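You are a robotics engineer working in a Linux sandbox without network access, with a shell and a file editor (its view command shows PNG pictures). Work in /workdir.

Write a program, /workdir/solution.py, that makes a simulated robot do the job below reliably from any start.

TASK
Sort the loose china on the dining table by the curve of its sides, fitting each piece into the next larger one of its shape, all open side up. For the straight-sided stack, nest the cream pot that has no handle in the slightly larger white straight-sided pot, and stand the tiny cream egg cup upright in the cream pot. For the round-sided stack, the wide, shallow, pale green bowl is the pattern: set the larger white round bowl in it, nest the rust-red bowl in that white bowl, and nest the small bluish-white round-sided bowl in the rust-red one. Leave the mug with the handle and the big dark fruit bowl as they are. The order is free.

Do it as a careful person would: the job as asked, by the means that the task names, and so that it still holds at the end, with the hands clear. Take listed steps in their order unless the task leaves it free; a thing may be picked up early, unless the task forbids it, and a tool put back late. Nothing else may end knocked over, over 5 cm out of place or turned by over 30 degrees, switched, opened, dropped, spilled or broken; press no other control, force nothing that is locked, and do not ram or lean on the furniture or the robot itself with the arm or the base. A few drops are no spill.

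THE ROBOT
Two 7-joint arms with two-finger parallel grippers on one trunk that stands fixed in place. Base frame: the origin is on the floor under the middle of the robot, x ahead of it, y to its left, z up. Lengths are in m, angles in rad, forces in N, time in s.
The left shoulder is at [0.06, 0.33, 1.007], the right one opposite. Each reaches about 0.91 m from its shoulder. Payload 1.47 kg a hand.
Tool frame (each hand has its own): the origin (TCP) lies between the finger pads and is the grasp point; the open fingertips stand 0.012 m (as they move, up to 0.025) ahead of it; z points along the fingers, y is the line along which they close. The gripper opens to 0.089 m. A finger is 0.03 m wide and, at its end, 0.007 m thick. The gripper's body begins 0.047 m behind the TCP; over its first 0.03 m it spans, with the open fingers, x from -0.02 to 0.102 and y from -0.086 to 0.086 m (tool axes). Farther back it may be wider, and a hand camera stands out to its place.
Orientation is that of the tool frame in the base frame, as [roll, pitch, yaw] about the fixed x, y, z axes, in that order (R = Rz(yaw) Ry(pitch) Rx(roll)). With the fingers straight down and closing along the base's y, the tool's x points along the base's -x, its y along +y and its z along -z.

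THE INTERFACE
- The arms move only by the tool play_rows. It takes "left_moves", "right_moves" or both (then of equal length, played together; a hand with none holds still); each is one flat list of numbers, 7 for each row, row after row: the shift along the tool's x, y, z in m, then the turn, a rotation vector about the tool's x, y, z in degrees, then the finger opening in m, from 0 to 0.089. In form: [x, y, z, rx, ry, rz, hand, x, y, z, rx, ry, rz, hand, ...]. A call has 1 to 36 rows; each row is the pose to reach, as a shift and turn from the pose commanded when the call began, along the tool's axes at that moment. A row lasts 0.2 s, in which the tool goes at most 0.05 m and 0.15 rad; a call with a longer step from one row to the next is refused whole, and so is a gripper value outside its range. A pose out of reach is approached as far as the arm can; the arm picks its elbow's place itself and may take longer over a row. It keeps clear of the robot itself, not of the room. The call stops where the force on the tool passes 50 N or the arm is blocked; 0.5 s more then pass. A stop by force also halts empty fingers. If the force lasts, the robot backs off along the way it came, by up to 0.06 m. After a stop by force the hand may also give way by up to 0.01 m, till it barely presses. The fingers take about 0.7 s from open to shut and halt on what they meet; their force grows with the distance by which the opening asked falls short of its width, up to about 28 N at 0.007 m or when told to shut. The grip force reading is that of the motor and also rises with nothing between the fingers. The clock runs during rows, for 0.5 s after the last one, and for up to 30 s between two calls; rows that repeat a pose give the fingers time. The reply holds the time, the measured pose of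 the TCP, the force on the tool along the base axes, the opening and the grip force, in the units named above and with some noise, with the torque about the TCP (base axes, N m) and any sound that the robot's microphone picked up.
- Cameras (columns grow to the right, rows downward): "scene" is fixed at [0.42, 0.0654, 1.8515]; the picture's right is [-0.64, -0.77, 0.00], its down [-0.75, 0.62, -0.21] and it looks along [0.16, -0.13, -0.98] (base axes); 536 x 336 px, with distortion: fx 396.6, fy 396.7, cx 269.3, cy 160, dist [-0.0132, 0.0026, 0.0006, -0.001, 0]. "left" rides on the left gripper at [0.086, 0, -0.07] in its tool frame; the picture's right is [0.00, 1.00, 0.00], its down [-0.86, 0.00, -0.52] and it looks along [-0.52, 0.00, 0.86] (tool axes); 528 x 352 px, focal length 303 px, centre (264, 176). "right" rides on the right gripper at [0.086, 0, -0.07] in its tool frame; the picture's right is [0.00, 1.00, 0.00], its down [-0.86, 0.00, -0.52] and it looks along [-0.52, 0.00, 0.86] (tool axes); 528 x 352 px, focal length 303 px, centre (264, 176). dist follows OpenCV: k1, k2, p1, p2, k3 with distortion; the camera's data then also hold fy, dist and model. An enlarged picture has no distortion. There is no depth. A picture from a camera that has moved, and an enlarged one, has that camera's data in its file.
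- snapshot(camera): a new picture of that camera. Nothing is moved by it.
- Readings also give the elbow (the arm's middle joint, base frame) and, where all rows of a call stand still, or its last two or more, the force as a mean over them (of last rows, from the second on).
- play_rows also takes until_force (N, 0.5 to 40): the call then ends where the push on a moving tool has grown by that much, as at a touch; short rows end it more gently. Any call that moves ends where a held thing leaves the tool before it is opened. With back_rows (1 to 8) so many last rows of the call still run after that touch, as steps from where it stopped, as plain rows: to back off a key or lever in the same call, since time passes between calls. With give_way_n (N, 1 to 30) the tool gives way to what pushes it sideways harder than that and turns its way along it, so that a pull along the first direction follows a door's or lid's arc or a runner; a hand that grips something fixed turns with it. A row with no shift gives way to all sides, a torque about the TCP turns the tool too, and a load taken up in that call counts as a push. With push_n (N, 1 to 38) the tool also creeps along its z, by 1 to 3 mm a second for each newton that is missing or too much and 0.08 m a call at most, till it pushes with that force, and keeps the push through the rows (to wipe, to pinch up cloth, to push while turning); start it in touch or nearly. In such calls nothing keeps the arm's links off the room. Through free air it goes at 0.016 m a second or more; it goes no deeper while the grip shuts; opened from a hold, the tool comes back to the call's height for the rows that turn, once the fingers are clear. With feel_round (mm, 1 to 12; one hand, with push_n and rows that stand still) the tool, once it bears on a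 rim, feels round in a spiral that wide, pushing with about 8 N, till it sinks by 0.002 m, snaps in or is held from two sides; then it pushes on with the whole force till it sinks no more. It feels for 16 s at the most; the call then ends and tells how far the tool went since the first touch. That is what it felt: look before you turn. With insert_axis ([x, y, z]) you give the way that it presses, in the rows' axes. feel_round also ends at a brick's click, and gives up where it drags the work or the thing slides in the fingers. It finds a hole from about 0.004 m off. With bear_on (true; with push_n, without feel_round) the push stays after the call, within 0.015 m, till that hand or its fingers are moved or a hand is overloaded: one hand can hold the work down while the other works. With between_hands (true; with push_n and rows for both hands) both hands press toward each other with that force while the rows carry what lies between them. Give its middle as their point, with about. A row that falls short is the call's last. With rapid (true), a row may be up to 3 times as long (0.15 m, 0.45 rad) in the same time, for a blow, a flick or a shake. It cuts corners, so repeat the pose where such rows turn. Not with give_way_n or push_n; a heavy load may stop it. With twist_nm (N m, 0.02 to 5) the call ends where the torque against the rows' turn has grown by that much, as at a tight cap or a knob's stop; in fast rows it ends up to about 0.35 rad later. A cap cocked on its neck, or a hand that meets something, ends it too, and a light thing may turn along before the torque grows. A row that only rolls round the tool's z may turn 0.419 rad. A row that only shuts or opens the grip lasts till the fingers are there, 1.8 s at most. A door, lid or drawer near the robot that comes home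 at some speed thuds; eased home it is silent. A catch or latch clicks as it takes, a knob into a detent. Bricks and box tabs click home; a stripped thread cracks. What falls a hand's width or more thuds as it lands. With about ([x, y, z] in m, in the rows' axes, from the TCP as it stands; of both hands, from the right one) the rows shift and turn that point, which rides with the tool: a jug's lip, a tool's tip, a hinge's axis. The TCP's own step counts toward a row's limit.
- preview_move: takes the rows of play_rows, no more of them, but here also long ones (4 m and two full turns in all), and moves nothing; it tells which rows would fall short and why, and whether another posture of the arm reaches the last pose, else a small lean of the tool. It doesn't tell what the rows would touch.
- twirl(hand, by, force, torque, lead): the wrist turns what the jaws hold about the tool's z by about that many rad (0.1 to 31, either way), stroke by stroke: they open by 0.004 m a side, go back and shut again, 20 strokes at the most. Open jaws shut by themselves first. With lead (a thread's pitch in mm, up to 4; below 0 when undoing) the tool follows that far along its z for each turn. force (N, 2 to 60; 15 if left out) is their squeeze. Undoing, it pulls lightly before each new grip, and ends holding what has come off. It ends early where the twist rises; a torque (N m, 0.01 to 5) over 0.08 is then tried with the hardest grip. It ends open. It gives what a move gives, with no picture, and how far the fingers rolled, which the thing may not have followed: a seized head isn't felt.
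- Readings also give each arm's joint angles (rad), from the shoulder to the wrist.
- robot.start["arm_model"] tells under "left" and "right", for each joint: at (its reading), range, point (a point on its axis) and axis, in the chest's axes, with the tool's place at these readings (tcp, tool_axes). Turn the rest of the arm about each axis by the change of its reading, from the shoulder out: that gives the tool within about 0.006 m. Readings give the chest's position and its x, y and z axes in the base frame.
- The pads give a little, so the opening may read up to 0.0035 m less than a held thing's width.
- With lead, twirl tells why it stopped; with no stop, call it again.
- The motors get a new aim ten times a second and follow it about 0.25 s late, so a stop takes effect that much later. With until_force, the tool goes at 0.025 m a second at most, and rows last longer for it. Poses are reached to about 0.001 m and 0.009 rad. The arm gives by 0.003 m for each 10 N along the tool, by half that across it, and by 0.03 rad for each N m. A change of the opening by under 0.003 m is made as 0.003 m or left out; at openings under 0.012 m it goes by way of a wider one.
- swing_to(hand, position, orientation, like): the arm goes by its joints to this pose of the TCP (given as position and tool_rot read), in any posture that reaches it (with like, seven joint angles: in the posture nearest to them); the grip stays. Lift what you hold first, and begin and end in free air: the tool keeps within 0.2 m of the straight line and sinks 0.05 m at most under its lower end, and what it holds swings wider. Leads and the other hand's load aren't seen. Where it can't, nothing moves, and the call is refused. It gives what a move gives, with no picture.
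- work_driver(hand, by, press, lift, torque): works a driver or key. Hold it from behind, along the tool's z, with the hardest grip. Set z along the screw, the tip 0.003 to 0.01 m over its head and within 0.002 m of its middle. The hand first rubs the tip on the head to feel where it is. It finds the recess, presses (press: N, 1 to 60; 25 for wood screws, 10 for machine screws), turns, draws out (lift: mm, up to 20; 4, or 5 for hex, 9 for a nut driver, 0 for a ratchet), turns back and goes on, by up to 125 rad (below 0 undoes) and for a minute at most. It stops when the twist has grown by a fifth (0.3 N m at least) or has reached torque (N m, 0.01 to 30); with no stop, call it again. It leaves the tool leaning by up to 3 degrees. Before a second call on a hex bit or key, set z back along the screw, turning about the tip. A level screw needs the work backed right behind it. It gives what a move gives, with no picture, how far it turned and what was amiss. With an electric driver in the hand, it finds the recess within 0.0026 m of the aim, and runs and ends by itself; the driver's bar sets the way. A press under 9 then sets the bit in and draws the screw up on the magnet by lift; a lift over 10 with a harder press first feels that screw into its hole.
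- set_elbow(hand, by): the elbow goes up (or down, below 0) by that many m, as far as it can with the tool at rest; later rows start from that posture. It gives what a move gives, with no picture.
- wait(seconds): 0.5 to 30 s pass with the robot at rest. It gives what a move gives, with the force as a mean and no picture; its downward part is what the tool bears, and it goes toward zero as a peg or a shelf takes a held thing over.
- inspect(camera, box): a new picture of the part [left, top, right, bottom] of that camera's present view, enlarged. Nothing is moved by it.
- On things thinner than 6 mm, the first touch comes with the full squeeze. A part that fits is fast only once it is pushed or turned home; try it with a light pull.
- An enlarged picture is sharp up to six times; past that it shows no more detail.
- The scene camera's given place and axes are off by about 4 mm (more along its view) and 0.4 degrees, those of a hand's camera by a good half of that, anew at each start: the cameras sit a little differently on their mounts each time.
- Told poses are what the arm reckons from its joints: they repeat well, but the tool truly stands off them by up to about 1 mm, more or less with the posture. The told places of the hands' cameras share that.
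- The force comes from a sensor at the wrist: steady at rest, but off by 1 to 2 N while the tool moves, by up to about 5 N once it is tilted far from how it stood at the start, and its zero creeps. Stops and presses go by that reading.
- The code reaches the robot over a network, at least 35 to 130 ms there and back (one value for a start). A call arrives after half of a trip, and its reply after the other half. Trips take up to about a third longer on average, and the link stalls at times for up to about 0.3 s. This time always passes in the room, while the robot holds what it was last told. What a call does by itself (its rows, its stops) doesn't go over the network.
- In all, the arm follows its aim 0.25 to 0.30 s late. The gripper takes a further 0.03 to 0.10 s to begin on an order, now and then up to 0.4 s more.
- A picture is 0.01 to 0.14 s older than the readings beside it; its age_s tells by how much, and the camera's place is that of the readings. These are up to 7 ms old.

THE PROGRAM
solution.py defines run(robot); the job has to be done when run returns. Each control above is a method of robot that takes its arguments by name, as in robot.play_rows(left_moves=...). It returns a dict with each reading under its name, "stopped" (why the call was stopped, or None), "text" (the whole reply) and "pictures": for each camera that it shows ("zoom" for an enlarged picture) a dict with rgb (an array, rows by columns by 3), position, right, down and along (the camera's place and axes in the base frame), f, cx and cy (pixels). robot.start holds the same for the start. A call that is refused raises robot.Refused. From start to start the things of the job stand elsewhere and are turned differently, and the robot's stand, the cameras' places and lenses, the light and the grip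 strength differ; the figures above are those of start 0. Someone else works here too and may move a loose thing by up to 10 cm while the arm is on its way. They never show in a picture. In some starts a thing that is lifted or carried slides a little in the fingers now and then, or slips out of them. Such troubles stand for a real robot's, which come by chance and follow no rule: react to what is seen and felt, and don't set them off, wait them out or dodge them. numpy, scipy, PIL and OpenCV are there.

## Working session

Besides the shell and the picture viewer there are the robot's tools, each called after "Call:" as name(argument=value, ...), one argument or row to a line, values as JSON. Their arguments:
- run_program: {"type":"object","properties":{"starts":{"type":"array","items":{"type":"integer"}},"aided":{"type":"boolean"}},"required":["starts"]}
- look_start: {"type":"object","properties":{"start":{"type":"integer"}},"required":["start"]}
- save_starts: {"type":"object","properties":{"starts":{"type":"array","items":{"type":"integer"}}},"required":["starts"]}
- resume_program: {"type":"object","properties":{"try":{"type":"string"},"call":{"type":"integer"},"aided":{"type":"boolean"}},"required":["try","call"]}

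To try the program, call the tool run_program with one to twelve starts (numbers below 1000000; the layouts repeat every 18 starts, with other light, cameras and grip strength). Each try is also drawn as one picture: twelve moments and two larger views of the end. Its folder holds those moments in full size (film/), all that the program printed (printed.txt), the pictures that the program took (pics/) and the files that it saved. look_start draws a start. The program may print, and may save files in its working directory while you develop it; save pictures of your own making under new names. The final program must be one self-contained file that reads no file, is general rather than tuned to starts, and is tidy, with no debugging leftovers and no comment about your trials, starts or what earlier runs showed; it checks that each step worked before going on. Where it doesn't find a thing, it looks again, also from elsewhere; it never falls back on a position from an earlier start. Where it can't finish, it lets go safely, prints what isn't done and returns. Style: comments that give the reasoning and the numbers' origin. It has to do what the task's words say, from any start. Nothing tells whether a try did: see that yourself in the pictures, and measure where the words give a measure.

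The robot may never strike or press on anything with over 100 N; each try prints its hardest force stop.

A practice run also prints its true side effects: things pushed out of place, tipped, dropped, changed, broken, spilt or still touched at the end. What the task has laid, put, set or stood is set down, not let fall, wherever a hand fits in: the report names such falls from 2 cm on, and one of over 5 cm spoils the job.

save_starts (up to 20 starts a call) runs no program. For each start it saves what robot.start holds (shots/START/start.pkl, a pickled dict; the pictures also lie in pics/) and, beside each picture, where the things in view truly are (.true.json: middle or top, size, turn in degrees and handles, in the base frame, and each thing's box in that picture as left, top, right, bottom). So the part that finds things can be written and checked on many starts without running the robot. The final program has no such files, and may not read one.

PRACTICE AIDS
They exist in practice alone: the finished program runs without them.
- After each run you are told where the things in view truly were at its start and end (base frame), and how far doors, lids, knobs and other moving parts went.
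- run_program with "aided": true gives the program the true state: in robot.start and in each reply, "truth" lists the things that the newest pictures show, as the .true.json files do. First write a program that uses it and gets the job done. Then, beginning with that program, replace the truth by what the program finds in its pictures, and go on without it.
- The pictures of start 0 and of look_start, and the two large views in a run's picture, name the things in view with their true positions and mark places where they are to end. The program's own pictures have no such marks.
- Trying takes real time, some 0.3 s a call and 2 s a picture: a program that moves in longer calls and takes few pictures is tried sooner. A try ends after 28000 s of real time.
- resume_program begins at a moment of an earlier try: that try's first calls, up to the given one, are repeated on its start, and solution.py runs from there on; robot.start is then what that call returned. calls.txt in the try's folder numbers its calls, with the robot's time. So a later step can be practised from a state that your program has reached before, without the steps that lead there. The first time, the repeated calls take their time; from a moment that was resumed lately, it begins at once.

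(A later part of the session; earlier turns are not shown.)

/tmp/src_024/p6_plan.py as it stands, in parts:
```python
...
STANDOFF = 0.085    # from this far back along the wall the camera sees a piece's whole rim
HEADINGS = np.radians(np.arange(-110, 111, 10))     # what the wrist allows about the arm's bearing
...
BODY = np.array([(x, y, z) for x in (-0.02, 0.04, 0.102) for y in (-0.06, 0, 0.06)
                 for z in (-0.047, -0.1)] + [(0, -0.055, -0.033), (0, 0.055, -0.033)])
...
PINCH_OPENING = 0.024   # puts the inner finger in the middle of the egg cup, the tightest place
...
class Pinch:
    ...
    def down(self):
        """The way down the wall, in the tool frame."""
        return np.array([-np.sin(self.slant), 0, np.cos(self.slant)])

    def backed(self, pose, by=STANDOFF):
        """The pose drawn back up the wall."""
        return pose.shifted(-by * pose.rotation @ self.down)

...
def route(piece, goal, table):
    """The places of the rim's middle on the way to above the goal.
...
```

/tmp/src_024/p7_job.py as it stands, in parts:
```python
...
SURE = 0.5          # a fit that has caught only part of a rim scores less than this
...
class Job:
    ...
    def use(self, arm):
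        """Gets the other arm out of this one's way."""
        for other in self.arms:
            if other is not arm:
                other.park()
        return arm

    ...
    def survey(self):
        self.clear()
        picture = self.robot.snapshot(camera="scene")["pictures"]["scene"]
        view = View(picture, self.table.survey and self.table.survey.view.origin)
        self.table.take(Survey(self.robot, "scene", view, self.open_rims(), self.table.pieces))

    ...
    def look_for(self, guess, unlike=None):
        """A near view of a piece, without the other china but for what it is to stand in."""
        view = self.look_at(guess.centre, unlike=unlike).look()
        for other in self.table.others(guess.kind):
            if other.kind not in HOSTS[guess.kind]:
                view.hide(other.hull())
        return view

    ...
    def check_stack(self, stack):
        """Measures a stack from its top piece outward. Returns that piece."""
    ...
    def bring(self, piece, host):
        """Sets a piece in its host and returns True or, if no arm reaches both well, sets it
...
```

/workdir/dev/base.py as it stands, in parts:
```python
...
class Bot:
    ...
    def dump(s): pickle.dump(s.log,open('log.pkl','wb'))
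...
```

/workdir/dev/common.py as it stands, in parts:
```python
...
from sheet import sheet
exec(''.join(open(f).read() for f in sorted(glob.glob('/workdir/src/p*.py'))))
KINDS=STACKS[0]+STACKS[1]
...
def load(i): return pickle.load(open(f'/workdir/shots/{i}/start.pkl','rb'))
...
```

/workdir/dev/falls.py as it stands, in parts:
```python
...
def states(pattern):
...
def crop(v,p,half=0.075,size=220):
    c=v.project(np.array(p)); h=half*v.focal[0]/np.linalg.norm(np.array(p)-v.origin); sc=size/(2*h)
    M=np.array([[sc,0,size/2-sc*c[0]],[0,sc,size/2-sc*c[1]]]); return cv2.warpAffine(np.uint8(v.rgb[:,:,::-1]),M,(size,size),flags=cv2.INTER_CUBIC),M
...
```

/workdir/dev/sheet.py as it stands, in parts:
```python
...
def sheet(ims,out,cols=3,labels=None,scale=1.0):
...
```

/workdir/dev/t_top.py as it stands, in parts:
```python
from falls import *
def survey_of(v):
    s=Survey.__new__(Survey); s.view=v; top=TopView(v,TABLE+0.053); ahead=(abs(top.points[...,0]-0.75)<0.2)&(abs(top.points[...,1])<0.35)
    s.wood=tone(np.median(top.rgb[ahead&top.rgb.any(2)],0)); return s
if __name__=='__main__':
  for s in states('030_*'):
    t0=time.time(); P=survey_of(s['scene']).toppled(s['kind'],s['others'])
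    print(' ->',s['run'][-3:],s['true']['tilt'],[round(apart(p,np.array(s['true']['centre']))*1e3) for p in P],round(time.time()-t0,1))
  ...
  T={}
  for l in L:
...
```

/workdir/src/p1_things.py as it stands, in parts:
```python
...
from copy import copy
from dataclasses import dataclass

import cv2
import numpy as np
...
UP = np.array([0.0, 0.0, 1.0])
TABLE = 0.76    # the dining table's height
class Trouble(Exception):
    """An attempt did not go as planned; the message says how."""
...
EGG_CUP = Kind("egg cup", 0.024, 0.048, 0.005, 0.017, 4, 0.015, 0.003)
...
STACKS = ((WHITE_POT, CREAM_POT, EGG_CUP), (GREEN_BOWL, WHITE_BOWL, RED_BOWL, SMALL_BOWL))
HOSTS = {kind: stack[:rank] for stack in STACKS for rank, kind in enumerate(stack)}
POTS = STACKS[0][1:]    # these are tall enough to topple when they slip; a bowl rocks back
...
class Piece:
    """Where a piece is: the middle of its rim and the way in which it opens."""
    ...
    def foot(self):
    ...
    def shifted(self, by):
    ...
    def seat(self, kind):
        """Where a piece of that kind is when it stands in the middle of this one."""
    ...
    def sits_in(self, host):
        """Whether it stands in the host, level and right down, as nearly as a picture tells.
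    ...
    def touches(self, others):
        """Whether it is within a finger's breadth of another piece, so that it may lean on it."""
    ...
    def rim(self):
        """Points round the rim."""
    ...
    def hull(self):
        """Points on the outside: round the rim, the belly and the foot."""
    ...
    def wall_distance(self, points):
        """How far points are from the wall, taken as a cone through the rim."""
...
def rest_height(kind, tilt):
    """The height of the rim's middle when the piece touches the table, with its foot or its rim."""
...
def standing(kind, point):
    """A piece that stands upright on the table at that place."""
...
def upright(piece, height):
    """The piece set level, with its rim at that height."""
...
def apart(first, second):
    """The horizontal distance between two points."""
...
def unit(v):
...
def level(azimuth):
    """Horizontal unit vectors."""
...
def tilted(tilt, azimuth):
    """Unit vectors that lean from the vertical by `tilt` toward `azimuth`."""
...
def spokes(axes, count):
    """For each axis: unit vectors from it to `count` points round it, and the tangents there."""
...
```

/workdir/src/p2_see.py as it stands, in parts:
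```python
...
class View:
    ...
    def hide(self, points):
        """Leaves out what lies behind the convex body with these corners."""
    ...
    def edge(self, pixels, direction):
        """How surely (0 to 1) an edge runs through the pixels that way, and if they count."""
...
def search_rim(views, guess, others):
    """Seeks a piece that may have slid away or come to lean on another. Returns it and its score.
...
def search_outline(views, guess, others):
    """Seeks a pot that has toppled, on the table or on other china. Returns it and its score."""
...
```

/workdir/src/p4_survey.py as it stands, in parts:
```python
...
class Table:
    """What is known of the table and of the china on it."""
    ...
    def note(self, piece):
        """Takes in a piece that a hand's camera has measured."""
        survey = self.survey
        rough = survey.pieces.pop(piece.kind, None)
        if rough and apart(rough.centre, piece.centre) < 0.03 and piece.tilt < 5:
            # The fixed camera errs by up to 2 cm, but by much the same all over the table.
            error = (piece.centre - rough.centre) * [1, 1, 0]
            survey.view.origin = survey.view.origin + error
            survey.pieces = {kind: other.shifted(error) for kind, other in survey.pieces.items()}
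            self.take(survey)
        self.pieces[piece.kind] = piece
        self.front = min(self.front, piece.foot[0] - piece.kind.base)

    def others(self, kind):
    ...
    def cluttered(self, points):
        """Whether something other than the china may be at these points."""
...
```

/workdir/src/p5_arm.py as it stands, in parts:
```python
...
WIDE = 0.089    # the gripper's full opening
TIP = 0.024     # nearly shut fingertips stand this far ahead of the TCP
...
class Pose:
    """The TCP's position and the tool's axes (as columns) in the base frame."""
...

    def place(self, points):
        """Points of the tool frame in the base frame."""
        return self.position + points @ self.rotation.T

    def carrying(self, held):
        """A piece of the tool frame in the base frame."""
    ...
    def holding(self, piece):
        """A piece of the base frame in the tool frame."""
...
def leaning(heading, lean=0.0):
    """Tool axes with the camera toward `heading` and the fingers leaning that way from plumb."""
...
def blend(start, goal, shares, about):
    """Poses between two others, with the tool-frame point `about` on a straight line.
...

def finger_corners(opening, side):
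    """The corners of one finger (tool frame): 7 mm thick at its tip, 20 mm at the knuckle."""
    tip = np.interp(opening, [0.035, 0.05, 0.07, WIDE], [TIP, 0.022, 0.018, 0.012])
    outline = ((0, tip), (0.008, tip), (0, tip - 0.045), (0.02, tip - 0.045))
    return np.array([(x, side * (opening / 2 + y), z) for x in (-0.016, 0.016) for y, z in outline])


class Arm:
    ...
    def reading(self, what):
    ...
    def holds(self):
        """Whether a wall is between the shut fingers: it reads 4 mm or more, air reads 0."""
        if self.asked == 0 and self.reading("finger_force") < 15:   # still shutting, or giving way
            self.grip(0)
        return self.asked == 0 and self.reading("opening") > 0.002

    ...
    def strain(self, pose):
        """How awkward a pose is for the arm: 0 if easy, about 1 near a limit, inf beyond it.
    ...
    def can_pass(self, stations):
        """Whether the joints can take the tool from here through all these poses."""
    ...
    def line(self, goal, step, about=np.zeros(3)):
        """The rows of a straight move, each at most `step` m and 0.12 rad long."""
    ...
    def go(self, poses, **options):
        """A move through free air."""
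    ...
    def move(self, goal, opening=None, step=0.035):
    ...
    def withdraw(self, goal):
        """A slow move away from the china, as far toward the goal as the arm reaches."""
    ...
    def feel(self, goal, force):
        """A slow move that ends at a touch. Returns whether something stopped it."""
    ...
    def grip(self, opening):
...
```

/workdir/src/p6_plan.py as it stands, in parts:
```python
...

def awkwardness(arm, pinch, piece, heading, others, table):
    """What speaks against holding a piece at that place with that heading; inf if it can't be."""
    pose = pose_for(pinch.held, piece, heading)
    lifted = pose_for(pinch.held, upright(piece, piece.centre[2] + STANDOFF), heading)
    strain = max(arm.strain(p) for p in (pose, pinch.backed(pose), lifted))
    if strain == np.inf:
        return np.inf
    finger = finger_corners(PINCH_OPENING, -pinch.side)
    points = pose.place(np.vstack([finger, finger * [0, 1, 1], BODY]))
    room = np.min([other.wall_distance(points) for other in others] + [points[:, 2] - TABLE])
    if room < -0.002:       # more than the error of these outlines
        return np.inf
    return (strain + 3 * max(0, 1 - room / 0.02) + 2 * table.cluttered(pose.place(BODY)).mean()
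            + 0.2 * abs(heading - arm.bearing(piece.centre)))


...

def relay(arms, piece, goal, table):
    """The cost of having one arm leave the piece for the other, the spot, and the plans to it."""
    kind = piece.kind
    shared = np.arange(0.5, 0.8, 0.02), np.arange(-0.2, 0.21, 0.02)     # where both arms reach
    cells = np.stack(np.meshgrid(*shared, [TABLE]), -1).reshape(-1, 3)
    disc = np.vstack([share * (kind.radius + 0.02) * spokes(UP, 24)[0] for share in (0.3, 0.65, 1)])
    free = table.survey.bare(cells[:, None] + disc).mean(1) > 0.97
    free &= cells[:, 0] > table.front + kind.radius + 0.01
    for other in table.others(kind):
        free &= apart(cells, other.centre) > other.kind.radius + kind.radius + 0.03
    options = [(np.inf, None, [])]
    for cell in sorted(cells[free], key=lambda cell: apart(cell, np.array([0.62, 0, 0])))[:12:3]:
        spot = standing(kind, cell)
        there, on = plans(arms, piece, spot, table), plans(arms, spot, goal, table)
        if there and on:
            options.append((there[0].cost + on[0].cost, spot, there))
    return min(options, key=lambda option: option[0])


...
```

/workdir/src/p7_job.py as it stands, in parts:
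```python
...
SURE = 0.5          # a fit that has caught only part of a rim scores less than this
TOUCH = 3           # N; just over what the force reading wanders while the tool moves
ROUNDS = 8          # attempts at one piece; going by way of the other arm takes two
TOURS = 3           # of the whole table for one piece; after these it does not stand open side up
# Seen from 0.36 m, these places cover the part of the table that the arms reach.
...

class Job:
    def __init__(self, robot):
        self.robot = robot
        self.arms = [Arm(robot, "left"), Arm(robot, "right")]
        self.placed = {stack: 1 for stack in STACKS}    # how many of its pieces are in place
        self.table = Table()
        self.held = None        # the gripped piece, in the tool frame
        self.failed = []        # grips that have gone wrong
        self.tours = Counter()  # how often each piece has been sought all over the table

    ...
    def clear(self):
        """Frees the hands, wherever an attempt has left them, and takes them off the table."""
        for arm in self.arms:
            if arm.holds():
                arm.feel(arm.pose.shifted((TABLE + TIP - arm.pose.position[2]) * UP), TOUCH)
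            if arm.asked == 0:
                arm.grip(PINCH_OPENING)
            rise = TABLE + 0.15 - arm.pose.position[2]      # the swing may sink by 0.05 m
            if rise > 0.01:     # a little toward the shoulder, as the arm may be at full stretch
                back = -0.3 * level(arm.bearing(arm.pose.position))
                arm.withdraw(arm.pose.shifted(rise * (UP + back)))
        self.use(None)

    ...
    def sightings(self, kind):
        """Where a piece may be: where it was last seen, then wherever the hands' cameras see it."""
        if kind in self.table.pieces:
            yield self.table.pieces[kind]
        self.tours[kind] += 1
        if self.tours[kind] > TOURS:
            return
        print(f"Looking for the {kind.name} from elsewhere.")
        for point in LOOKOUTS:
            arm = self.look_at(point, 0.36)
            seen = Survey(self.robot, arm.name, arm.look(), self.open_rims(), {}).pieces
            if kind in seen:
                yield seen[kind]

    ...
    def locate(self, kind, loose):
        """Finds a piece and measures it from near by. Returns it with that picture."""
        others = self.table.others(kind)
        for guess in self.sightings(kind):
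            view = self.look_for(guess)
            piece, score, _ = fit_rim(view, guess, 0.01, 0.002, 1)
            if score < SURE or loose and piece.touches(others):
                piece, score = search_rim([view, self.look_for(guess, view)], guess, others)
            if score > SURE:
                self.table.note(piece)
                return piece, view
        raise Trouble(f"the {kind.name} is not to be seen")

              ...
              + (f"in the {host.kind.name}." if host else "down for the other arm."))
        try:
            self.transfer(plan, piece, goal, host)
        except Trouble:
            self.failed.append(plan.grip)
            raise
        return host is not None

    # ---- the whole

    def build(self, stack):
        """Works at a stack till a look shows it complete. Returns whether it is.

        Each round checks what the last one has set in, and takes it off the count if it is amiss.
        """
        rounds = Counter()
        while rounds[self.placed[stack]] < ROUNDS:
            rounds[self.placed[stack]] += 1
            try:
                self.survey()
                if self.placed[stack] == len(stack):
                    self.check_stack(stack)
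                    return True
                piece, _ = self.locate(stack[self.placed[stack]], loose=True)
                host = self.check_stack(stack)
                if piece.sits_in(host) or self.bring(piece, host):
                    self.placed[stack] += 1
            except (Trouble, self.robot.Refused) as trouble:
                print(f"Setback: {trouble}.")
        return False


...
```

```bash
cd /workdir; grep -v '^$' runs/031_start3/printed.txt
```

```text
   #1 t5.9 swing l 0r p[0.3794, 0.5801, 1.0303] F[0.0, 0.0, 0.0] q[-2.3, 0.9, 2.1, 2.1, -0.7, 1.6, 0.6] op 0.0889 0.1 
   #2 t10.9 swing r 0r p[0.3798, -0.5795, 1.0302] F[0.0, 0.2, -0.3] q[-2.3, 0.9, 2.1, 2.1, -0.7, 1.6, 0.6] op 0.0889 0.0 
   #3 t15.3 play_ l 19r p[0.5997, 0.0002, 0.898] F[0.2, 0.1, -0.3] q[-0.1, 0.9, 1.1, 1.3, -0.8, 1.4, 0.4] op 0.05 0.1 
TRY [0.6 0.  0.9] 0 strain inf True
   #5 t18.2 play_ l 11r p[0.6004, -0.0008, 0.9005] F[0.8, 0.3, 0.2] q[-0.6, 0.9, 1.2, 2.1, -2.9, 0.6, 2.1] op 0.05 0.0 
   elbow [0.2788, 0.433, 1.1801] err 0.007470605088098664
   #6 t19.4 play_ l 3r p[0.5436, 0.035, 0.9233] F[0.5, 0.4, 0.2] q[-0.9, 0.8, 1.4, 2.4, -2.8, 0.7, 2.2] op 0.05 0.1 
   #7 t22.6 swing l 0r p[0.3798, 0.5792, 1.0304] F[0.1, 0.0, -0.2] q[-2.3, 0.9, 2.1, 2.1, -0.7, 1.6, 0.6] op 0.05 0.1 
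   #8 t27.0 play_ l 19r p[0.5986, 0.0008, 0.8976] F[0.1, 0.0, 0.1] q[-0.1, 0.8, 1.0, 1.3, -0.7, 1.3, 1.2] op 0.05 0.1 
TRY [0.6 0.  0.9] 45 strain inf True
   #10 t29.9 play_ l 11r p[0.6003, -0.0, 0.9009] F[0.7, -0.1, 0.7] q[0.3, 0.5, 0.6, 2.0, -1.9, 1.2, 2.3] op 0.05 0.0 
   elbow [0.234, 0.253, 1.2358] err 0.006170360113551346
   #11 t31.1 play_ l 2r p[0.5356, -0.0155, 0.9236] F[0.8, 0.0, 1.0] q[0.3, 0.4, 0.7, 2.1, -1.8, 1.3, 2.3] op 0.05 0.1 
   #12 t34.7 swing l 0r p[0.3797, 0.5804, 1.0303] F[-0.1, 0.0, -0.1] q[-2.3, 0.9, 2.1, 2.1, -0.7, 1.6, 0.6] op 0.05 0.0 
   #13 t40.0 play_ l 19r p[0.6019, 0.0003, 0.9017] F[0.0, -0.2, 0.0] q[-0.2, 1.0, 1.2, 1.3, -0.9, 1.4, -0.3] op 0.05 0.1 
TRY [0.6 0.  0.9] -45 strain inf True
   #15 t42.9 play_ l 11r p[0.6006, 0.0007, 0.9004] F[0.5, 0.5, -0.5] q[-0.9, 1.6, 1.4, 2.0, -1.1, 0.3, -0.6] op 0.05 0.1 
   elbow [0.2911, 0.516, 0.9759] err 0.004745331807165674
   #16 t44.7 play_ l 2r p[0.5841, 0.0624, 0.9226] F[0.7, 0.7, -0.2] q[-1.1, 1.7, 1.5, 2.1, -1.1, 0.4, -0.7] op 0.05 0.0 
   #17 t47.1 swing l 0r p[0.3804, 0.5797, 1.0295] F[0.2, 0.1, -0.2] q[-2.3, 0.9, 2.1, 2.1, -0.7, 1.6, 0.7] op 0.05 0.1 
   #18 t51.8 play_ l 22r p[0.6651, -0.0326, 0.9135] F[0.1, 0.1, 0.1] q[0.4, 1.2, 0.9, 0.4, -0.9, 1.7, 0.2] op 0.05 0.0 
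TROUBLE the left arm falls short of its aim
   #19 t55.5 swing l 0r p[0.3796, 0.5792, 1.029] F[0.0, -0.2, 0.2] q[-2.3, 0.9, 2.1, 2.1, -0.7, 1.6, 0.7] op 0.05 0.1 
   #20 t60.7 play_ l 22r p[0.6649, -0.0329, 0.9129] F[-0.1, -0.3, -0.3] q[0.4, 1.2, 0.8, 0.3, -0.8, 1.7, 0.9] op 0.05 0.1 
TROUBLE the left arm falls short of its aim
   #21 t64.5 swing l 0r p[0.3805, 0.5792, 1.0298] F[0.2, 0.2, 0.1] q[-2.3, 0.9, 2.1, 2.1, -0.7, 1.6, 0.6] op 0.05 0.1 
   #22 t69.4 play_ l 22r p[0.6664, -0.0306, 0.9139] F[0.2, -0.1, 0.1] q[0.4, 1.3, 1.0, 0.3, -1.0, 1.7, -0.5] op 0.05 0.1 
TROUBLE the left arm falls short of its aim
   #23 t73.2 swing l 0r p[0.3803, 0.579, 1.03] F[0.1, -0.2, -0.1] q[-2.3, 0.9, 2.1, 2.1, -0.7, 1.6, 0.6] op 0.05 0.0 
robot t 73.2 calls 23 cpu 1 real 118
```

```bash
cd /workdir; python3 - <<'E'
def sub(f,a,b):
    s=open(f).read(); assert s.count(a)==1,(f,a,s.count(a)); open(f,'w').write(s.replace(a,b))
p1,p2,p4,p5,p6,p7=('src/'+n for n in('p1_things.py','p2_see.py','p4_survey.py','p5_arm.py','p6_plan.py','p7_job.py'))
sub(p1,"from dataclasses import dataclass\n","from dataclasses import dataclass\nfrom itertools import product\n")
sub(p4,"        self.front = min(self.front, piece.foot[0] - piece.kind.base)\n",
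"        if piece.tilt < 9:\n            self.front = min(self.front, piece.foot[0] - piece.kind.base)\n")
sub(p5,'''    def place(self, points):
''','''    def backed(self, by):
        """The pose drawn back along the fingers."""
        return self.shifted(-by * self.rotation[:, 2])

    def place(self, points):
''')
sub(p5,'''def finger_corners(opening, side):
    """The corners of one finger (tool frame): 7 mm thick at its tip, 20 mm at the knuckle."""
    tip = np.interp(opening, [0.035, 0.05, 0.07, WIDE], [TIP, 0.022, 0.018, 0.012])
''','''def fingertip(opening):
    """How far the fingertips stand ahead of the TCP; they swing back as they open."""
    return np.interp(opening, [0.035, 0.05, 0.07, WIDE], [TIP, 0.022, 0.018, 0.012])


def finger_corners(opening, side):
    """The corners of one finger (tool frame): 7 mm thick at its tip, 20 mm at the knuckle."""
    tip = fingertip(opening)
''')
sub(p5,'''Whether a wall is between the shut fingers: it reads 4 mm or more, air reads 0.''','''Whether china is between the shut fingers: a wall reads 4 mm or more, air reads 0.''')
sub(p6,'''def awkwardness(''','''def clearance(points, others):
    """How near these points come to the table or to other china."""
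    return np.min([other.wall_distance(points) for other in others] + [points[:, 2] - TABLE])


def awkwardness(''')
sub(p6,'''    points = pose.place(np.vstack([finger, finger * [0, 1, 1], BODY]))
    room = np.min([other.wall_distance(points) for other in others] + [points[:, 2] - TABLE])
''','''    room = clearance(pose.place(np.vstack([finger, finger * [0, 1, 1], BODY])), others)
''')
sub(p6,'''def relay(arms, piece, goal, table):
    """The cost of having one arm leave the piece for the other, the spot, and the plans to it."""
    kind = piece.kind
    shared = np.arange(0.5, 0.8, 0.02), np.arange(-0.2, 0.21, 0.02)     # where both arms reach
''','''def free_spots(kind, table):
    """A few places on bare wood where a piece can stand within reach of both arms."""
    shared = np.arange(0.5, 0.8, 0.02), np.arange(-0.2, 0.21, 0.02)
''')
sub(p6,'''    options = [(np.inf, None, [])]
    for cell in sorted(cells[free], key=lambda cell: apart(cell, np.array([0.62, 0, 0])))[:12:3]:
        spot = standing(kind, cell)
''','''    cells = sorted(cells[free], key=lambda cell: apart(cell, np.array([0.62, 0, 0])))
    return [standing(kind, cell) for cell in cells[:12:3]]


def relay(arms, piece, goal, table):
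    """The cost of having one arm leave the piece for the other, the spot, and the plans to it."""
    options = [(np.inf, None, [])]
    for spot in free_spots(piece.kind, table):
''')
open(p6,'a').write('''

# ---------------------------------------------------------------------------- toppled pots

TOPPLED = 30    # degrees; up to here a pot rocks back onto its foot, which it does till about 45
# The open gripper's body and the wrist behind it (tool frame).
HAND = np.vstack([BODY * [1, 1.4, 1]]
                 + [0.05 * spokes(UP, 8)[0] - back * UP for back in (0.15, 0.2, 0.25)])


def hindrance(pose, opening, others, table):
    """What speaks against the hand's being in that pose; inf if there is no room for it."""
    corners = np.array([finger_corners(opening, side) for side in (1, -1)])
    fingers = np.linspace(corners[:, :, None], corners[:, None], 6).reshape(-1, 3)
    room = clearance(pose.place(np.vstack([fingers, HAND])), others)
    if room < 0:
        return np.inf
    return 3 * max(0, 1 - room / 0.012) + 2 * table.cluttered(pose.place(HAND)).mean()


def squared_up(arm, point, axis):
    """Tool axes over a point, variously leaning, with the fingers closing along or across `axis`."""
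    bearing = arm.bearing(point)
    for lean, toward in np.radians([(0, 0), *product((-15, 15, 35), (0, 60, -60))]):
        along = leaning(bearing + toward, lean)[:, 2]
        across = unit(np.cross(along, axis))
        for closing in (across, -across, np.cross(along, across), np.cross(across, along)):
            rotation = np.column_stack([np.cross(closing, along), closing, along])
            if rotation[:, 0] @ level(bearing) > np.cos(HEADINGS[-1]):
                yield rotation


@dataclass(frozen=True)
class Turn:
    """How an arm takes a toppled pot between its fingers, and how it sets it down."""
    arm: Arm
    pick: Pose
    put: Pose
    width: float    # of the pot between the fingers
    cost: float


def clasp_opening(width):
    """Leaves each finger 7 mm, twice what two views err, as far as the gripper opens."""
    return min(WIDE, width + 0.014)


def clasps(arm, piece, table):
    """The poses in which the fingers can close on a pot, each with its width there and a cost."""
    others = table.others(piece.kind)
    for rotation in squared_up(arm, piece.middle, piece.axis):
        lengthways = abs(rotation[:, 1] @ piece.axis)
        if 0.1 < lengthways < 0.97:     # the pads would not lie flat on its rim and foot
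            continue
        width = np.ptp(piece.hull() @ rotation[:, 1])
        # The tips go past the middle of its sides, or over the upper 24 mm of its rim and foot.
        depth = 0.024 - piece.kind.radius if lengthways > 0.1 else 0.008
        for aside in (0, 0.015, -0.015):    # by half a finger's width, to get out from under a rim
            pose = Pose(piece.middle + rotation @ [aside, 0, depth - fingertip(width)], rotation)
            cost = (max(arm.strain(pose), arm.strain(pose.backed(STANDOFF))) + 100 * abs(aside)
                    + hindrance(pose, clasp_opening(width), others, table))
            if cost < np.inf:
                yield pose, width, cost


def turns(arms, piece, table):
    """All ways to set a toppled pot upright or, failing that, to lay it down better.

    The hand rights a pot by leaning till the fingers point almost level ahead, with the wrist out
    over the table's edge. That takes a pot whose mouth points away from the robot, so any other
    is first laid down that way.
    """
    kind, others, found = piece.kind, table.others(piece.kind), []
    spots = free_spots(kind, table) + [standing(kind, piece.middle)]
    ends = np.radians([*product((0,), (20, 40, 55, 70)), *product(range(-120, 121, 30), (0,))])
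    for arm in arms:
        for pick, width, cost in sorted(clasps(arm, piece, table), key=lambda clasp: clasp[2])[:20]:
            held = pick.holding(piece)
            for spot, (heading, lean) in product(spots, ends):
                rotation = leaning(heading, lean)
                axis = rotation @ held.axis
                tilt = np.arccos(axis[2])
                if tilt < np.radians(TOPPLED - 5):
                    left = 5 * tilt
                elif abs(axis[2]) < 0.35 and axis @ level(arm.bearing(spot.centre)) > 0.7:
                    left = 8 + 5 * abs(axis[2])
                else:
                    continue
                middle = upright(spot, rest_height(kind, tilt) - kind.height / 2 * axis[2]).centre
                put = Pose(middle - rotation @ held.middle, rotation)
                if not spot.touches(others) and abs(heading - arm.bearing(middle)) < HEADINGS[-1]:
                    left += (arm.strain(Pose(middle, leaning(heading)))
                             + hindrance(put, clasp_opening(width), others, table))
                    found.append(Turn(arm, pick, put, width, cost + left))
    return sorted((turn for turn in found if turn.cost < np.inf), key=lambda turn: turn.cost)


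def turn_poses(turn, piece, table):
    """The tool's way from a turn's pick to above its put. The fingers point down as it travels."""
    kind, middle = piece.kind, turn.pick.holding(piece).middle
    # The pot may have rolled under a bowl's rim, so it leaves slantwise.
    nearest = min(table.others(kind), key=lambda other: other.wall_distance(piece.middle))
    away = 0.015 * (unit((piece.middle - nearest.centre) * [1, 1, 0]) + UP)
    way = route(standing(kind, piece.middle + away), standing(kind, turn.put.place(middle)), table)
    way[:, 2] += np.hypot(kind.radius, kind.height / 2) - kind.height    # clear, however it is turned
    plumb = Pose(turn.put.position, leaning(turn.put.heading))
    rotations = [pose.rotation for pose in blend(turn.pick, plumb, np.linspace(0, 1, 31), middle)]
    stations = zip([piece.middle + away, *way[::2], way[-1]],
                   [turn.pick.rotation, *rotations, turn.put.rotation])
    return [Pose(place - rotation @ middle, rotation) for place, rotation in stations]


def pushes(arms, piece, host, table):
    """Ways for shut fingers to tip a pot that lies aslant in its host back onto its foot.

    They start in its mouth, under the top of its rim but over the host's, and end past the host's
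    middle. Each way is an arm with its first and last pose; the best comes first.
    """
    mouth = unit(piece.axis * [1, 1, 0])
    top = max(piece.rim(), key=lambda point: point[2])
    start = top + (0.012 + 0.01 * piece.axis[2]) * mouth    # the fingers' corners meet the rim first
    start[2] = max(top[2] - 0.014, host.centre[2] + 0.004)
    stroke = ((host.centre - start) @ mouth - 0.012) * mouth
    found = []
    for arm in arms:
        for rotation in squared_up(arm, start, mouth):
            pose = Pose(start - TIP * rotation[:, 2], rotation)
            cost = (arm.strain(pose) + arm.strain(pose.shifted(stroke)) + 10 * (1 + rotation[2, 2])
                    + hindrance(pose, 0, table.others(piece.kind), table))
            if abs(rotation[:, 1] @ mouth) > 0.8 and cost < np.inf:
                found.append((cost, arm, pose, pose.shifted(stroke)))
    return [way[1:] for way in sorted(found, key=lambda way: way[0])]
''')
sub(p7,"ROUNDS = 8          # attempts at one piece; going by way of the other arm takes two",
"ROUNDS = 12         # attempts at one piece; one that has toppled takes up to four")
sub(p7,"; after these it does not stand open side up","; after these it is taken to be gone")
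sub(p7,'''TOUCH = 3 ''','''OUTLINED = 0.43     # a toppled pot's outline scores 0.48 to 0.63, chance matches under 0.39
TOUCH = 3 ''')
sub(p7,'''class Job:
''','''def search(views, guess, others):
    """The piece near the guess, however it has come to rest; None if two views do not show it."""
    piece, score = search_rim(views, guess, others)
    if guess.kind in POTS and (score < SURE or piece.tilt > 9):
        toppled, value = search_outline(views, guess, others)
        # The inner edge of an open pot's rim passes for the foot of one that stands on its head.
        if value > OUTLINED and (score < SURE or toppled.tilt < 135):
            return toppled
    return piece if score > SURE else None


class Job:
''')
sub(p7,'''            if arm.asked == 0:
                arm.grip(PINCH_OPENING)
''','''            if arm.asked == 0:
                arm.grip(max(PINCH_OPENING, clasp_opening(arm.reading("opening"))))
''')
sub(p7,'''        """Where a piece may be: where it was last seen, then wherever the hands' cameras see it."""
        if kind in self.table.pieces:
            yield self.table.pieces[kind]
''','''        """Where a piece may be: where it was last seen, then wherever a camera sees its like."""
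        if kind in self.table.pieces:
            yield self.table.pieces[kind]
        if kind in POTS:
            for place in self.table.survey.toppled(kind, self.table.others(kind)):
                yield standing(kind, place)
''')
sub(p7,'''            if score < SURE or loose and piece.touches(others):
                piece, score = search_rim([view, self.look_for(guess, view)], guess, others)
            if score > SURE:
''','''            if score < SURE or loose and (piece.tilt > 9 or piece.touches(others)):
                piece = search([view, self.look_for(guess, view)], guess, others)
            if piece:
''')
sub(p7,'''    # ---- the whole
''','''    # ---- a toppled pot

    def tip_back(self, piece, host):
        """Pushes a pot that lies aslant in its host back onto its foot."""
        for arm, first, last in pushes(self.arms, piece, host, self.table)[:8]:
            if self.use(arm).can_pass([first.backed(STANDOFF), first, last]):
                break
        else:
            raise Trouble(f"no arm can tip the {piece.kind.name} back")
        print(f"The {arm.name} arm tips the {piece.kind.name} back onto its foot.")
        self.table.pieces[piece.kind] = host.seat(piece.kind)
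        arm.move(first.backed(STANDOFF), 0)
        arm.move(first.backed(0.03))
        if arm.feel(first, TOUCH) or arm.feel(last, TOUCH):
            raise Trouble(f"the fingers met something at the {piece.kind.name}")
        arm.withdraw(arm.pose.backed(STANDOFF))

    def turn(self, piece, options):
        """Takes a toppled pot between the fingers and sets it down turned."""
        kind = piece.kind
        for turn in options[:8]:
            arm, poses = turn.arm, turn_poses(turn, piece, self.table)
            stations = [turn.pick.backed(STANDOFF), turn.pick, *poses[::4], turn.put]
            if self.use(arm).can_pass(stations):
                break
        else:
            raise Trouble(f"no arm can turn the {kind.name}")
        print(f"The {arm.name} arm turns the toppled {kind.name}.")
        held, opening = turn.pick.holding(piece), clasp_opening(turn.width)
        arm.move(turn.pick.backed(STANDOFF), opening)
        if arm.feel(turn.pick, TOUCH + 2):
            raise Trouble(f"a finger met something at the {kind.name}")
        arm.grip(0)
        # The pot tapers and the pads give, which together take up to 12 mm off its width.
        if not arm.holds() or not -0.012 < arm.reading("opening") - turn.width < 0.004:
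            raise Trouble(f"the fingers missed the {kind.name}")
        try:
            arm.move(poses[0], step=0.006)
            arm.go(arm.line(poses[1], 0.012) + poses[2:-1])
            arm.go(arm.line(poses[-1], 0.02, held.middle))
            arm.feel(turn.put.shifted(-0.006 * UP), TOUCH)
        finally:
            self.table.pieces[kind] = standing(kind, arm.pose.place(held.middle))
        arm.grip(opening)
        arm.withdraw(arm.pose.backed(0.06))

    def advance(self, piece, host):
        """Takes the next step with a piece. Returns whether it should be in its host by now."""
        if piece.kind in POTS and piece.tilt > TOPPLED:
            if piece.kind is EGG_CUP and apart(piece.middle, host.centre) < host.kind.radius - 0.01:
                self.tip_back(piece, host)      # no finger fits beside it or, aslant, into it
                return False
            options = turns(self.arms, piece, self.table)
            if options:     # else a pinch on its wall may still do
                self.turn(piece, options)
                return False
        return piece.sits_in(host) or self.bring(piece, host)

    # ---- the whole
''')
sub(p7,'''                host = self.check_stack(stack)
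                if piece.sits_in(host) or self.bring(piece, host):
''','''                if self.advance(piece, self.check_stack(stack)):
''')
E
cat > dev/t_turn.py <<'E'
from falls import *
from t_top import survey_of
class A(Arm):
    def __init__(s,name): s.name=name; s.sign=1 if name=='left' else -1; s.shoulder=np.array([0.06,s.sign*0.33,1.007])
arms=[A('left'),A('right')]
if not os.path.exists('toppled.pkl'):
    out=[]
    for s in states('030_*'):
        k=s['kind']; c=np.array(s['true']['centre'])
        for v in s['views']:
            for o in s['others']:
                if o.kind not in HOSTS[k]: v.hide(o.hull())
        p,sc=search_outline(s['views'],standing(k,c),s['others']); out.append((p.centre,p.axis))
    pickle.dump(out,open('toppled.pkl','wb'))
P=pickle.load(open('toppled.pkl','rb'))
def desc(t,p):
    held=t.pick.holding(p); r=t.put.carrying(held); z=t.pick.rotation[:,2]
    return f"{t.arm.name} cost {t.cost:.1f} w {t.width:.3f} picklean {np.degrees(np.arccos(-z[2])):.0f} aside {held.middle[0]:.3f} put h {np.degrees(t.put.heading):.0f} lean {np.degrees(np.arccos(-t.put.rotation[2,2])):.0f} -> tilt {r.tilt:.0f} az {np.degrees(np.arctan2(r.axis[1],r.axis[0])):.0f} at {np.round(r.middle,2)}"
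for s,q in zip(states('030_*'),P):
    k=s['kind']; p=Piece(k,*q); T=Table(); T.survey=survey_of(s['scene']); T.pieces={o.kind:o for o in s['others']}; T.pieces[k]=p
    T.front=min(0.56,min(o.foot[0]-o.kind.base for o in s['others'] if o.kind in STACKS[0]))
    print(s['run'][-3:],k.name,'tilt',round(p.tilt),'az',round(np.degrees(np.arctan2(p.axis[1],p.axis[0]))),np.round(p.middle,3),'spots',len(free_spots(k,T)))
    for step in range(3):
        t0=time.time(); o=turns(arms,p,T)
        if not o: print('    none'); break
        print('   ',len(o),desc(o[0],p),round(time.time()-t0,1)); turn_poses(o[0],p,T)
        r=o[0].put.carrying(o[0].pick.holding(p))
        if r.tilt<30: break
        tl=np.radians(90-k.lean); ax=tilted(tl,np.arctan2(r.axis[1],r.axis[0])); c=r.middle+k.height/2*ax; c[2]=rest_height(k,tl); p=Piece(k,c,ax); T.pieces[k]=p
E
cd dev; time python3 t_turn.py
```

```text
400 egg cup tilt 11 az -167 [0.671 0.059 0.789] spots 4
    88 right cost 3.6 w 0.048 picklean 35 aside -0.000 put h 0 lean 20 -> tilt 8 az 0 at [0.6  0.04 0.79] 0.2
402 cream pot tilt 87 az 169 [ 0.605 -0.012  0.798] spots 1
    32 right cost 8.4 w 0.055 picklean 15 aside -0.000 put h -30 lean 0 -> tilt 90 az 60 at [ 0.61 -0.01  0.8 ] 0.2
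    91 left cost 7.2 w 0.080 picklean 15 aside -0.000 put h -0 lean 55 -> tilt 16 az 0 at [ 0.61 -0.01  0.8 ] 0.3
403 egg cup tilt 86 az 62 [ 0.712 -0.038  0.783] spots 4
    363 left cost 3.7 w 0.048 picklean 15 aside -0.000 put h 0 lean 70 -> tilt 16 az -0 at [ 0.62 -0.02  0.79] 0.5
404 cream pot tilt 83 az -74 [ 0.763 -0.254  0.796] spots 2
    65 right cost 3.9 w 0.080 picklean 15 aside -0.015 put h 0 lean 70 -> tilt 2 az 0 at [ 0.68 -0.14  0.79] 0.2
405 cream pot tilt 51 az 177 [ 0.658 -0.063  0.8  ] spots 2
    none
406 egg cup tilt 85 az -22 [0.796 0.039 0.782] spots 4
    none
407 egg cup tilt 87 az 78 [0.718 0.094 0.781] spots 0
    24 left cost 4.6 w 0.048 picklean 15 aside -0.000 put h 0 lean 70 -> tilt 3 az 0 at [0.72 0.09 0.79] 0.1
408 egg cup tilt 88 az -122 [ 0.682 -0.102  0.784] spots 4
    199 left cost 5.5 w 0.048 picklean 15 aside -0.000 put h 0 lean 70 -> tilt 19 az -0 at [ 0.62 -0.04  0.79] 0.4
409 egg cup tilt 88 az 95 [ 0.683 -0.014  0.783] spots 4
    390 right cost 3.8 w 0.048 picklean 15 aside 0.000 put h 0 lean 70 -> tilt 9 az 0 at [0.64 0.02 0.79] 0.5
410 egg cup tilt 85 az 81 [ 0.78  -0.06   0.782] spots 4
    52 right cost 5.4 w 0.048 picklean 15 aside -0.000 put h 0 lean 70 -> tilt 22 az -0 at [ 0.64 -0.06  0.79] 0.1
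411 egg cup tilt 88 az 20 [0.775 0.079 0.782] spots 4
    16 left cost 13.2 w 0.054 picklean 15 aside -0.015 put h -120 lean 0 -> tilt 99 az -30 at [0.62 0.04 0.79] 0.1
    511 left cost 2.6 w 0.048 picklean 0 aside 0.000 put h 0 lean 70 -> tilt 16 az 0 at [0.62 0.04 0.79] 0.6
real	1m28.804s
user	1m16.302s
sys	0m11.492s
```

```bash
cd /workdir/dev; cat > /tmp/t.py <<'E'
import sys; sys.path.insert(0,'/workdir/dev')
exec(open('/workdir/dev/t_turn.py').read().split('for s,q in zip')[0])
ims=[]
for s,q in zip(states('030_*'),P):
    if s['run'][-3:] not in('405','406','411'): continue
    k=s['kind']; p=Piece(k,*q); T=Table(); T.survey=survey_of(s['scene']); T.pieces={o.kind:o for o in s['others']}; T.pieces[k]=p
    print(s['run'],p.middle,[(o.kind.name,np.round(o.centre,3).tolist(),round(o.wall_distance(p.hull()).min(),4)) for o in s['others']])
    R=[]
    for arm in arms:
      for rotation in squared_up(arm,p.middle,p.axis):
        lw=abs(rotation[:,1]@p.axis); width=np.ptp(p.hull()@rotation[:,1]); depth=0.024-k.radius if lw>.1 else .008
        for aside in(0,.015,-.015):
            pose=Pose(p.middle+rotation@[aside,0,depth-fingertip(width)],rotation)
            corners=np.array([finger_corners(clasp_opening(width),side) for side in(1,-1)])
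            f=np.linspace(corners[:,:,None],corners[:,None],6).reshape(-1,3)
            R.append((round(min(clearance(pose.place(f),s['others']),clearance(pose.place(HAND),s['others'])),4),round(clearance(pose.place(HAND),s['others']),3),arm.name,round(lw,2),aside,np.round(rotation[:,2],2).tolist(),round(arm.strain(pose),1),round(arm.strain(pose.backed(STANDOFF)),1)))
    for r in [r for r in sorted(R,reverse=True) if r[-2]<np.inf][:8]: print('   ',r)
    for v in [s['zoom']]+s['views']: ims.append(crop(v,s['true']['centre'],0.12,300)[0])
sheet(ims,'sheet.png',3,['']*9)
E
python3 /tmp/t.py
```

```text
/workdir/runs/030_start405 [ 0.65805454 -0.06267264  0.79979906] [('white bowl', [0.629, -0.23, 0.818], 0.0537), ('small bluish-white bowl', [0.817, -0.254, 0.808], 0.1506), ('rust-red bowl', [0.564, 0.192, 0.823], 0.156), ('egg cup', [0.523, 0.021, 0.809], 0.0886), ('white pot', [0.746, -0.078, 0.822], -0.0011), ('pale green bowl', [0.81, 0.113, 0.81], 0.0845)]
    (0.0289, 0.029, 'right', 0.0, 0, [0.0, -0.0, -1.0], 0.0, 0.0)
    (0.0276, 0.028, 'right', 0.0, -0.015, [0.0, -0.0, -1.0], 0.0, 0.0)
    (0.0276, 0.028, 'left', 0.0, -0.015, [-0.0, -0.0, -1.0], 1.5, inf)
    (0.0231, 0.04, 'left', 0.0, 0, [0.22, -0.14, -0.97], 0.0, 0.0)
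    (0.0227, 0.039, 'right', 0.0, 0, [0.21, -0.15, -0.97], 0.0, 0.0)
    (0.0218, 0.059, 'right', 0.46, -0.015, [0.46, -0.34, -0.82], 0.0, 0.0)
    (0.0201, 0.037, 'left', 0.0, -0.015, [0.22, -0.14, -0.97], 0.0, 0.0)
    (0.02, 0.02, 'right', 0.0, -0.015, [-0.21, 0.15, -0.97], 0.1, 1.7)
/workdir/runs/030_start406 [0.79631446 0.03949634 0.78233547] [('small bluish-white bowl', [0.796, -0.21, 0.806], 0.1653), ('white bowl', [0.556, -0.18, 0.817], 0.225), ('white pot', [0.811, -0.064, 0.82], 0.026), ('rust-red bowl', [0.595, 0.24, 0.822], 0.187), ('cream pot', [0.813, -0.061, 0.821], 0.0331), ('pale green bowl', [0.811, 0.16, 0.808], 0.0039)]
    (0.0019, 0.025, 'right', 0.95, 0, [0.51, 0.26, -0.82], 0.8, 0.7)
    (-0.0011, 0.025, 'right', 0.95, 0.015, [0.51, 0.26, -0.82], 0.8, 0.6)
    (-0.0016, 0.021, 'left', 0.87, 0, [0.53, -0.21, -0.82], 0.9, 1.0)
    (-0.0016, 0.014, 'left', 0.87, -0.015, [0.53, -0.21, -0.82], 0.9, 1.0)
    (-0.0016, 0.011, 'left', 0.87, 0, [0.53, -0.21, -0.82], 0.9, 1.0)
    (-0.0016, 0.002, 'left', 0.87, 0.015, [0.53, -0.21, -0.82], 0.9, 1.0)
    (-0.0017, 0.021, 'left', 0.87, 0.015, [0.53, -0.21, -0.82], 0.9, 1.0)
    (-0.0017, 0.009, 'left', 0.87, -0.015, [0.53, -0.21, -0.82], 0.9, 1.0)
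/workdir/runs/030_start411 [0.77500948 0.07894655 0.78245757] [('rust-red bowl', [0.603, 0.26, 0.822], 0.1568), ('white bowl', [0.63, -0.132, 0.818], 0.1525), ('small bluish-white bowl', [0.842, -0.21, 0.808], 0.2203), ('white pot', [0.793, 0.004, 0.82], 0.009), ('cream pot', [0.796, 0.005, 0.821], 0.0185), ('pale green bowl', [0.809, 0.211, 0.809], 0.0078)]
    (0.0058, 0.035, 'left', 0.99, 0.015, [0.24, -0.09, -0.97], 1.1, 0.3)
    (0.0002, 0.02, 'left', 0.99, 0.015, [0.11, -0.56, -0.82], 1.1, 0.3)
    (0.0002, 0.0, 'left', 0.86, -0.015, [0.44, 0.37, -0.82], 0.2, 0.0)
    (-0.0009, 0.018, 'left', 0.99, 0, [0.11, -0.56, -0.82], 0.5, 0.2)
    (-0.0011, 0.024, 'right', 0.85, 0.015, [0.5, 0.28, -0.82], 0.8, 0.7)
    (-0.0011, 0.005, 'right', 0.85, -0.015, [0.5, 0.28, -0.82], 0.8, 0.7)
    (-0.0015, 0.033, 'left', 0.99, 0, [0.24, -0.09, -0.97], 0.4, 0.0)
    (-0.0016, 0.033, 'left', 0.99, -0.015, [0.24, -0.09, -0.97], 0.1, 0.0)
```

View /workdir/dev/sheet.png

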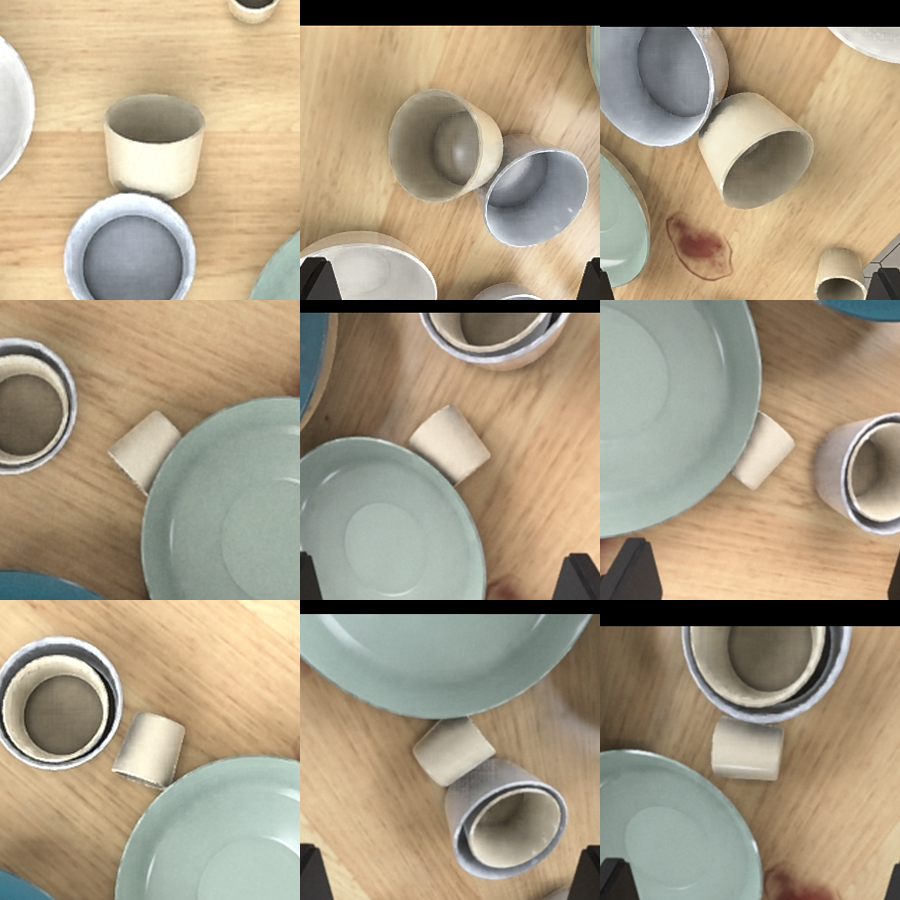

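```bash
cd /workdir; cat > dev/ed.py <<'E'
def sub(f,a,b):
    s=open(f).read(); assert s.count(a)==1,(f,a,s.count(a)); open(f,'w').write(s.replace(a,b))
p1,p2,p3,p4,p5,p6,p7=('/workdir/src/'+n for n in('p1_things.py','p2_see.py','p3_find.py','p4_survey.py','p5_arm.py','p6_plan.py','p7_job.py'))
E
python3 - <<'E'
exec(open('/workdir/dev/ed.py').read())
sub(p6,"[(0, 0), *product((-15, 15, 35), (0, 60, -60))]","[(0, 0), *product((12, 24, 36), range(0, 360, 30))]")
sub(p6,"0.1 < lengthways < 0.97","0.1 < lengthways < 0.95")
sub(p6,"""        for aside in (0, 0.015, -0.015):    # by half a finger's width, to get out from under a rim
""","""        for aside in np.linspace(-0.02, 0.02, 5):   # off its middle, where that is under a rim
""")
sub(p6,"[:20]","[:60]")
E
cd dev; time python3 t_turn.py
```

```text
400 egg cup tilt 11 az -167 [0.671 0.059 0.789] spots 4
    967 left cost 1.2 w 0.048 picklean 12 aside 0.010 put h -60 lean 0 -> tilt 2 az -60 at [0.62 0.02 0.78] 1.3
402 cream pot tilt 87 az 169 [ 0.605 -0.012  0.798] spots 1
    108 right cost 8.5 w 0.056 picklean 12 aside -0.000 put h -30 lean 0 -> tilt 89 az 60 at [ 0.61 -0.01  0.8 ] 0.8
    288 left cost 5.1 w 0.080 picklean 36 aside -0.000 put h -0 lean 40 -> tilt 8 az 0 at [ 0.61 -0.01  0.79] 1.2
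403 egg cup tilt 86 az 62 [ 0.712 -0.038  0.783] spots 4
    1302 right cost 3.3 w 0.048 picklean 12 aside -0.000 put h 0 lean 70 -> tilt 20 az -0 at [ 0.62 -0.02  0.79] 1.9
404 cream pot tilt 83 az -74 [ 0.763 -0.254  0.796] spots 2
    274 right cost 4.0 w 0.080 picklean 12 aside -0.010 put h 0 lean 70 -> tilt 4 az 0 at [ 0.68 -0.14  0.79] 0.8
405 cream pot tilt 51 az 177 [ 0.658 -0.063  0.8  ] spots 2
    56 left cost 3.0 w 0.080 picklean 36 aside -0.000 put h -30 lean 0 -> tilt 15 az 150 at [ 0.62 -0.    0.8 ] 0.5
406 egg cup tilt 85 az -22 [0.796 0.039 0.782] spots 4
    84 left cost 13.0 w 0.058 picklean 24 aside -0.000 put h 30 lean 0 -> tilt 106 az -60 at [ 0.62 -0.02  0.79] 0.6
    1479 right cost 2.6 w 0.048 picklean 12 aside -0.000 put h 0 lean 70 -> tilt 4 az -0 at [ 0.62 -0.02  0.79] 2.0
407 egg cup tilt 87 az 78 [0.718 0.094 0.781] spots 0
    67 left cost 4.3 w 0.048 picklean 12 aside -0.000 put h 0 lean 70 -> tilt 6 az 0 at [0.72 0.09 0.79] 0.7
408 egg cup tilt 88 az -122 [ 0.682 -0.102  0.784] spots 4
    874 left cost 6.1 w 0.048 picklean 12 aside 0.000 put h 0 lean 70 -> tilt 19 az 0 at [ 0.62 -0.04  0.79] 1.6
409 egg cup tilt 88 az 95 [ 0.683 -0.014  0.783] spots 4
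    1122 right cost 3.3 w 0.048 picklean 12 aside -0.000 put h 0 lean 70 -> tilt 11 az 0 at [0.64 0.02 0.79] 1.7
410 egg cup tilt 85 az 81 [ 0.78  -0.06   0.782] spots 4
    204 right cost 5.0 w 0.048 picklean 24 aside -0.000 put h 0 lean 70 -> tilt 15 az 0 at [ 0.64 -0.06  0.79] 0.7
411 egg cup tilt 88 az 20 [0.775 0.079 0.782] spots 4
    64 left cost 12.6 w 0.052 picklean 24 aside -0.010 put h -120 lean 0 -> tilt 96 az -30 at [ 0.62 -0.    0.79] 0.5
    1469 left cost 3.5 w 0.048 picklean 0 aside 0.000 put h 0 lean 70 -> tilt 16 az 0 at [0.62 0.04 0.79] 2.0
real	0m18.838s
user	0m18.486s
sys	0m0.348s
```

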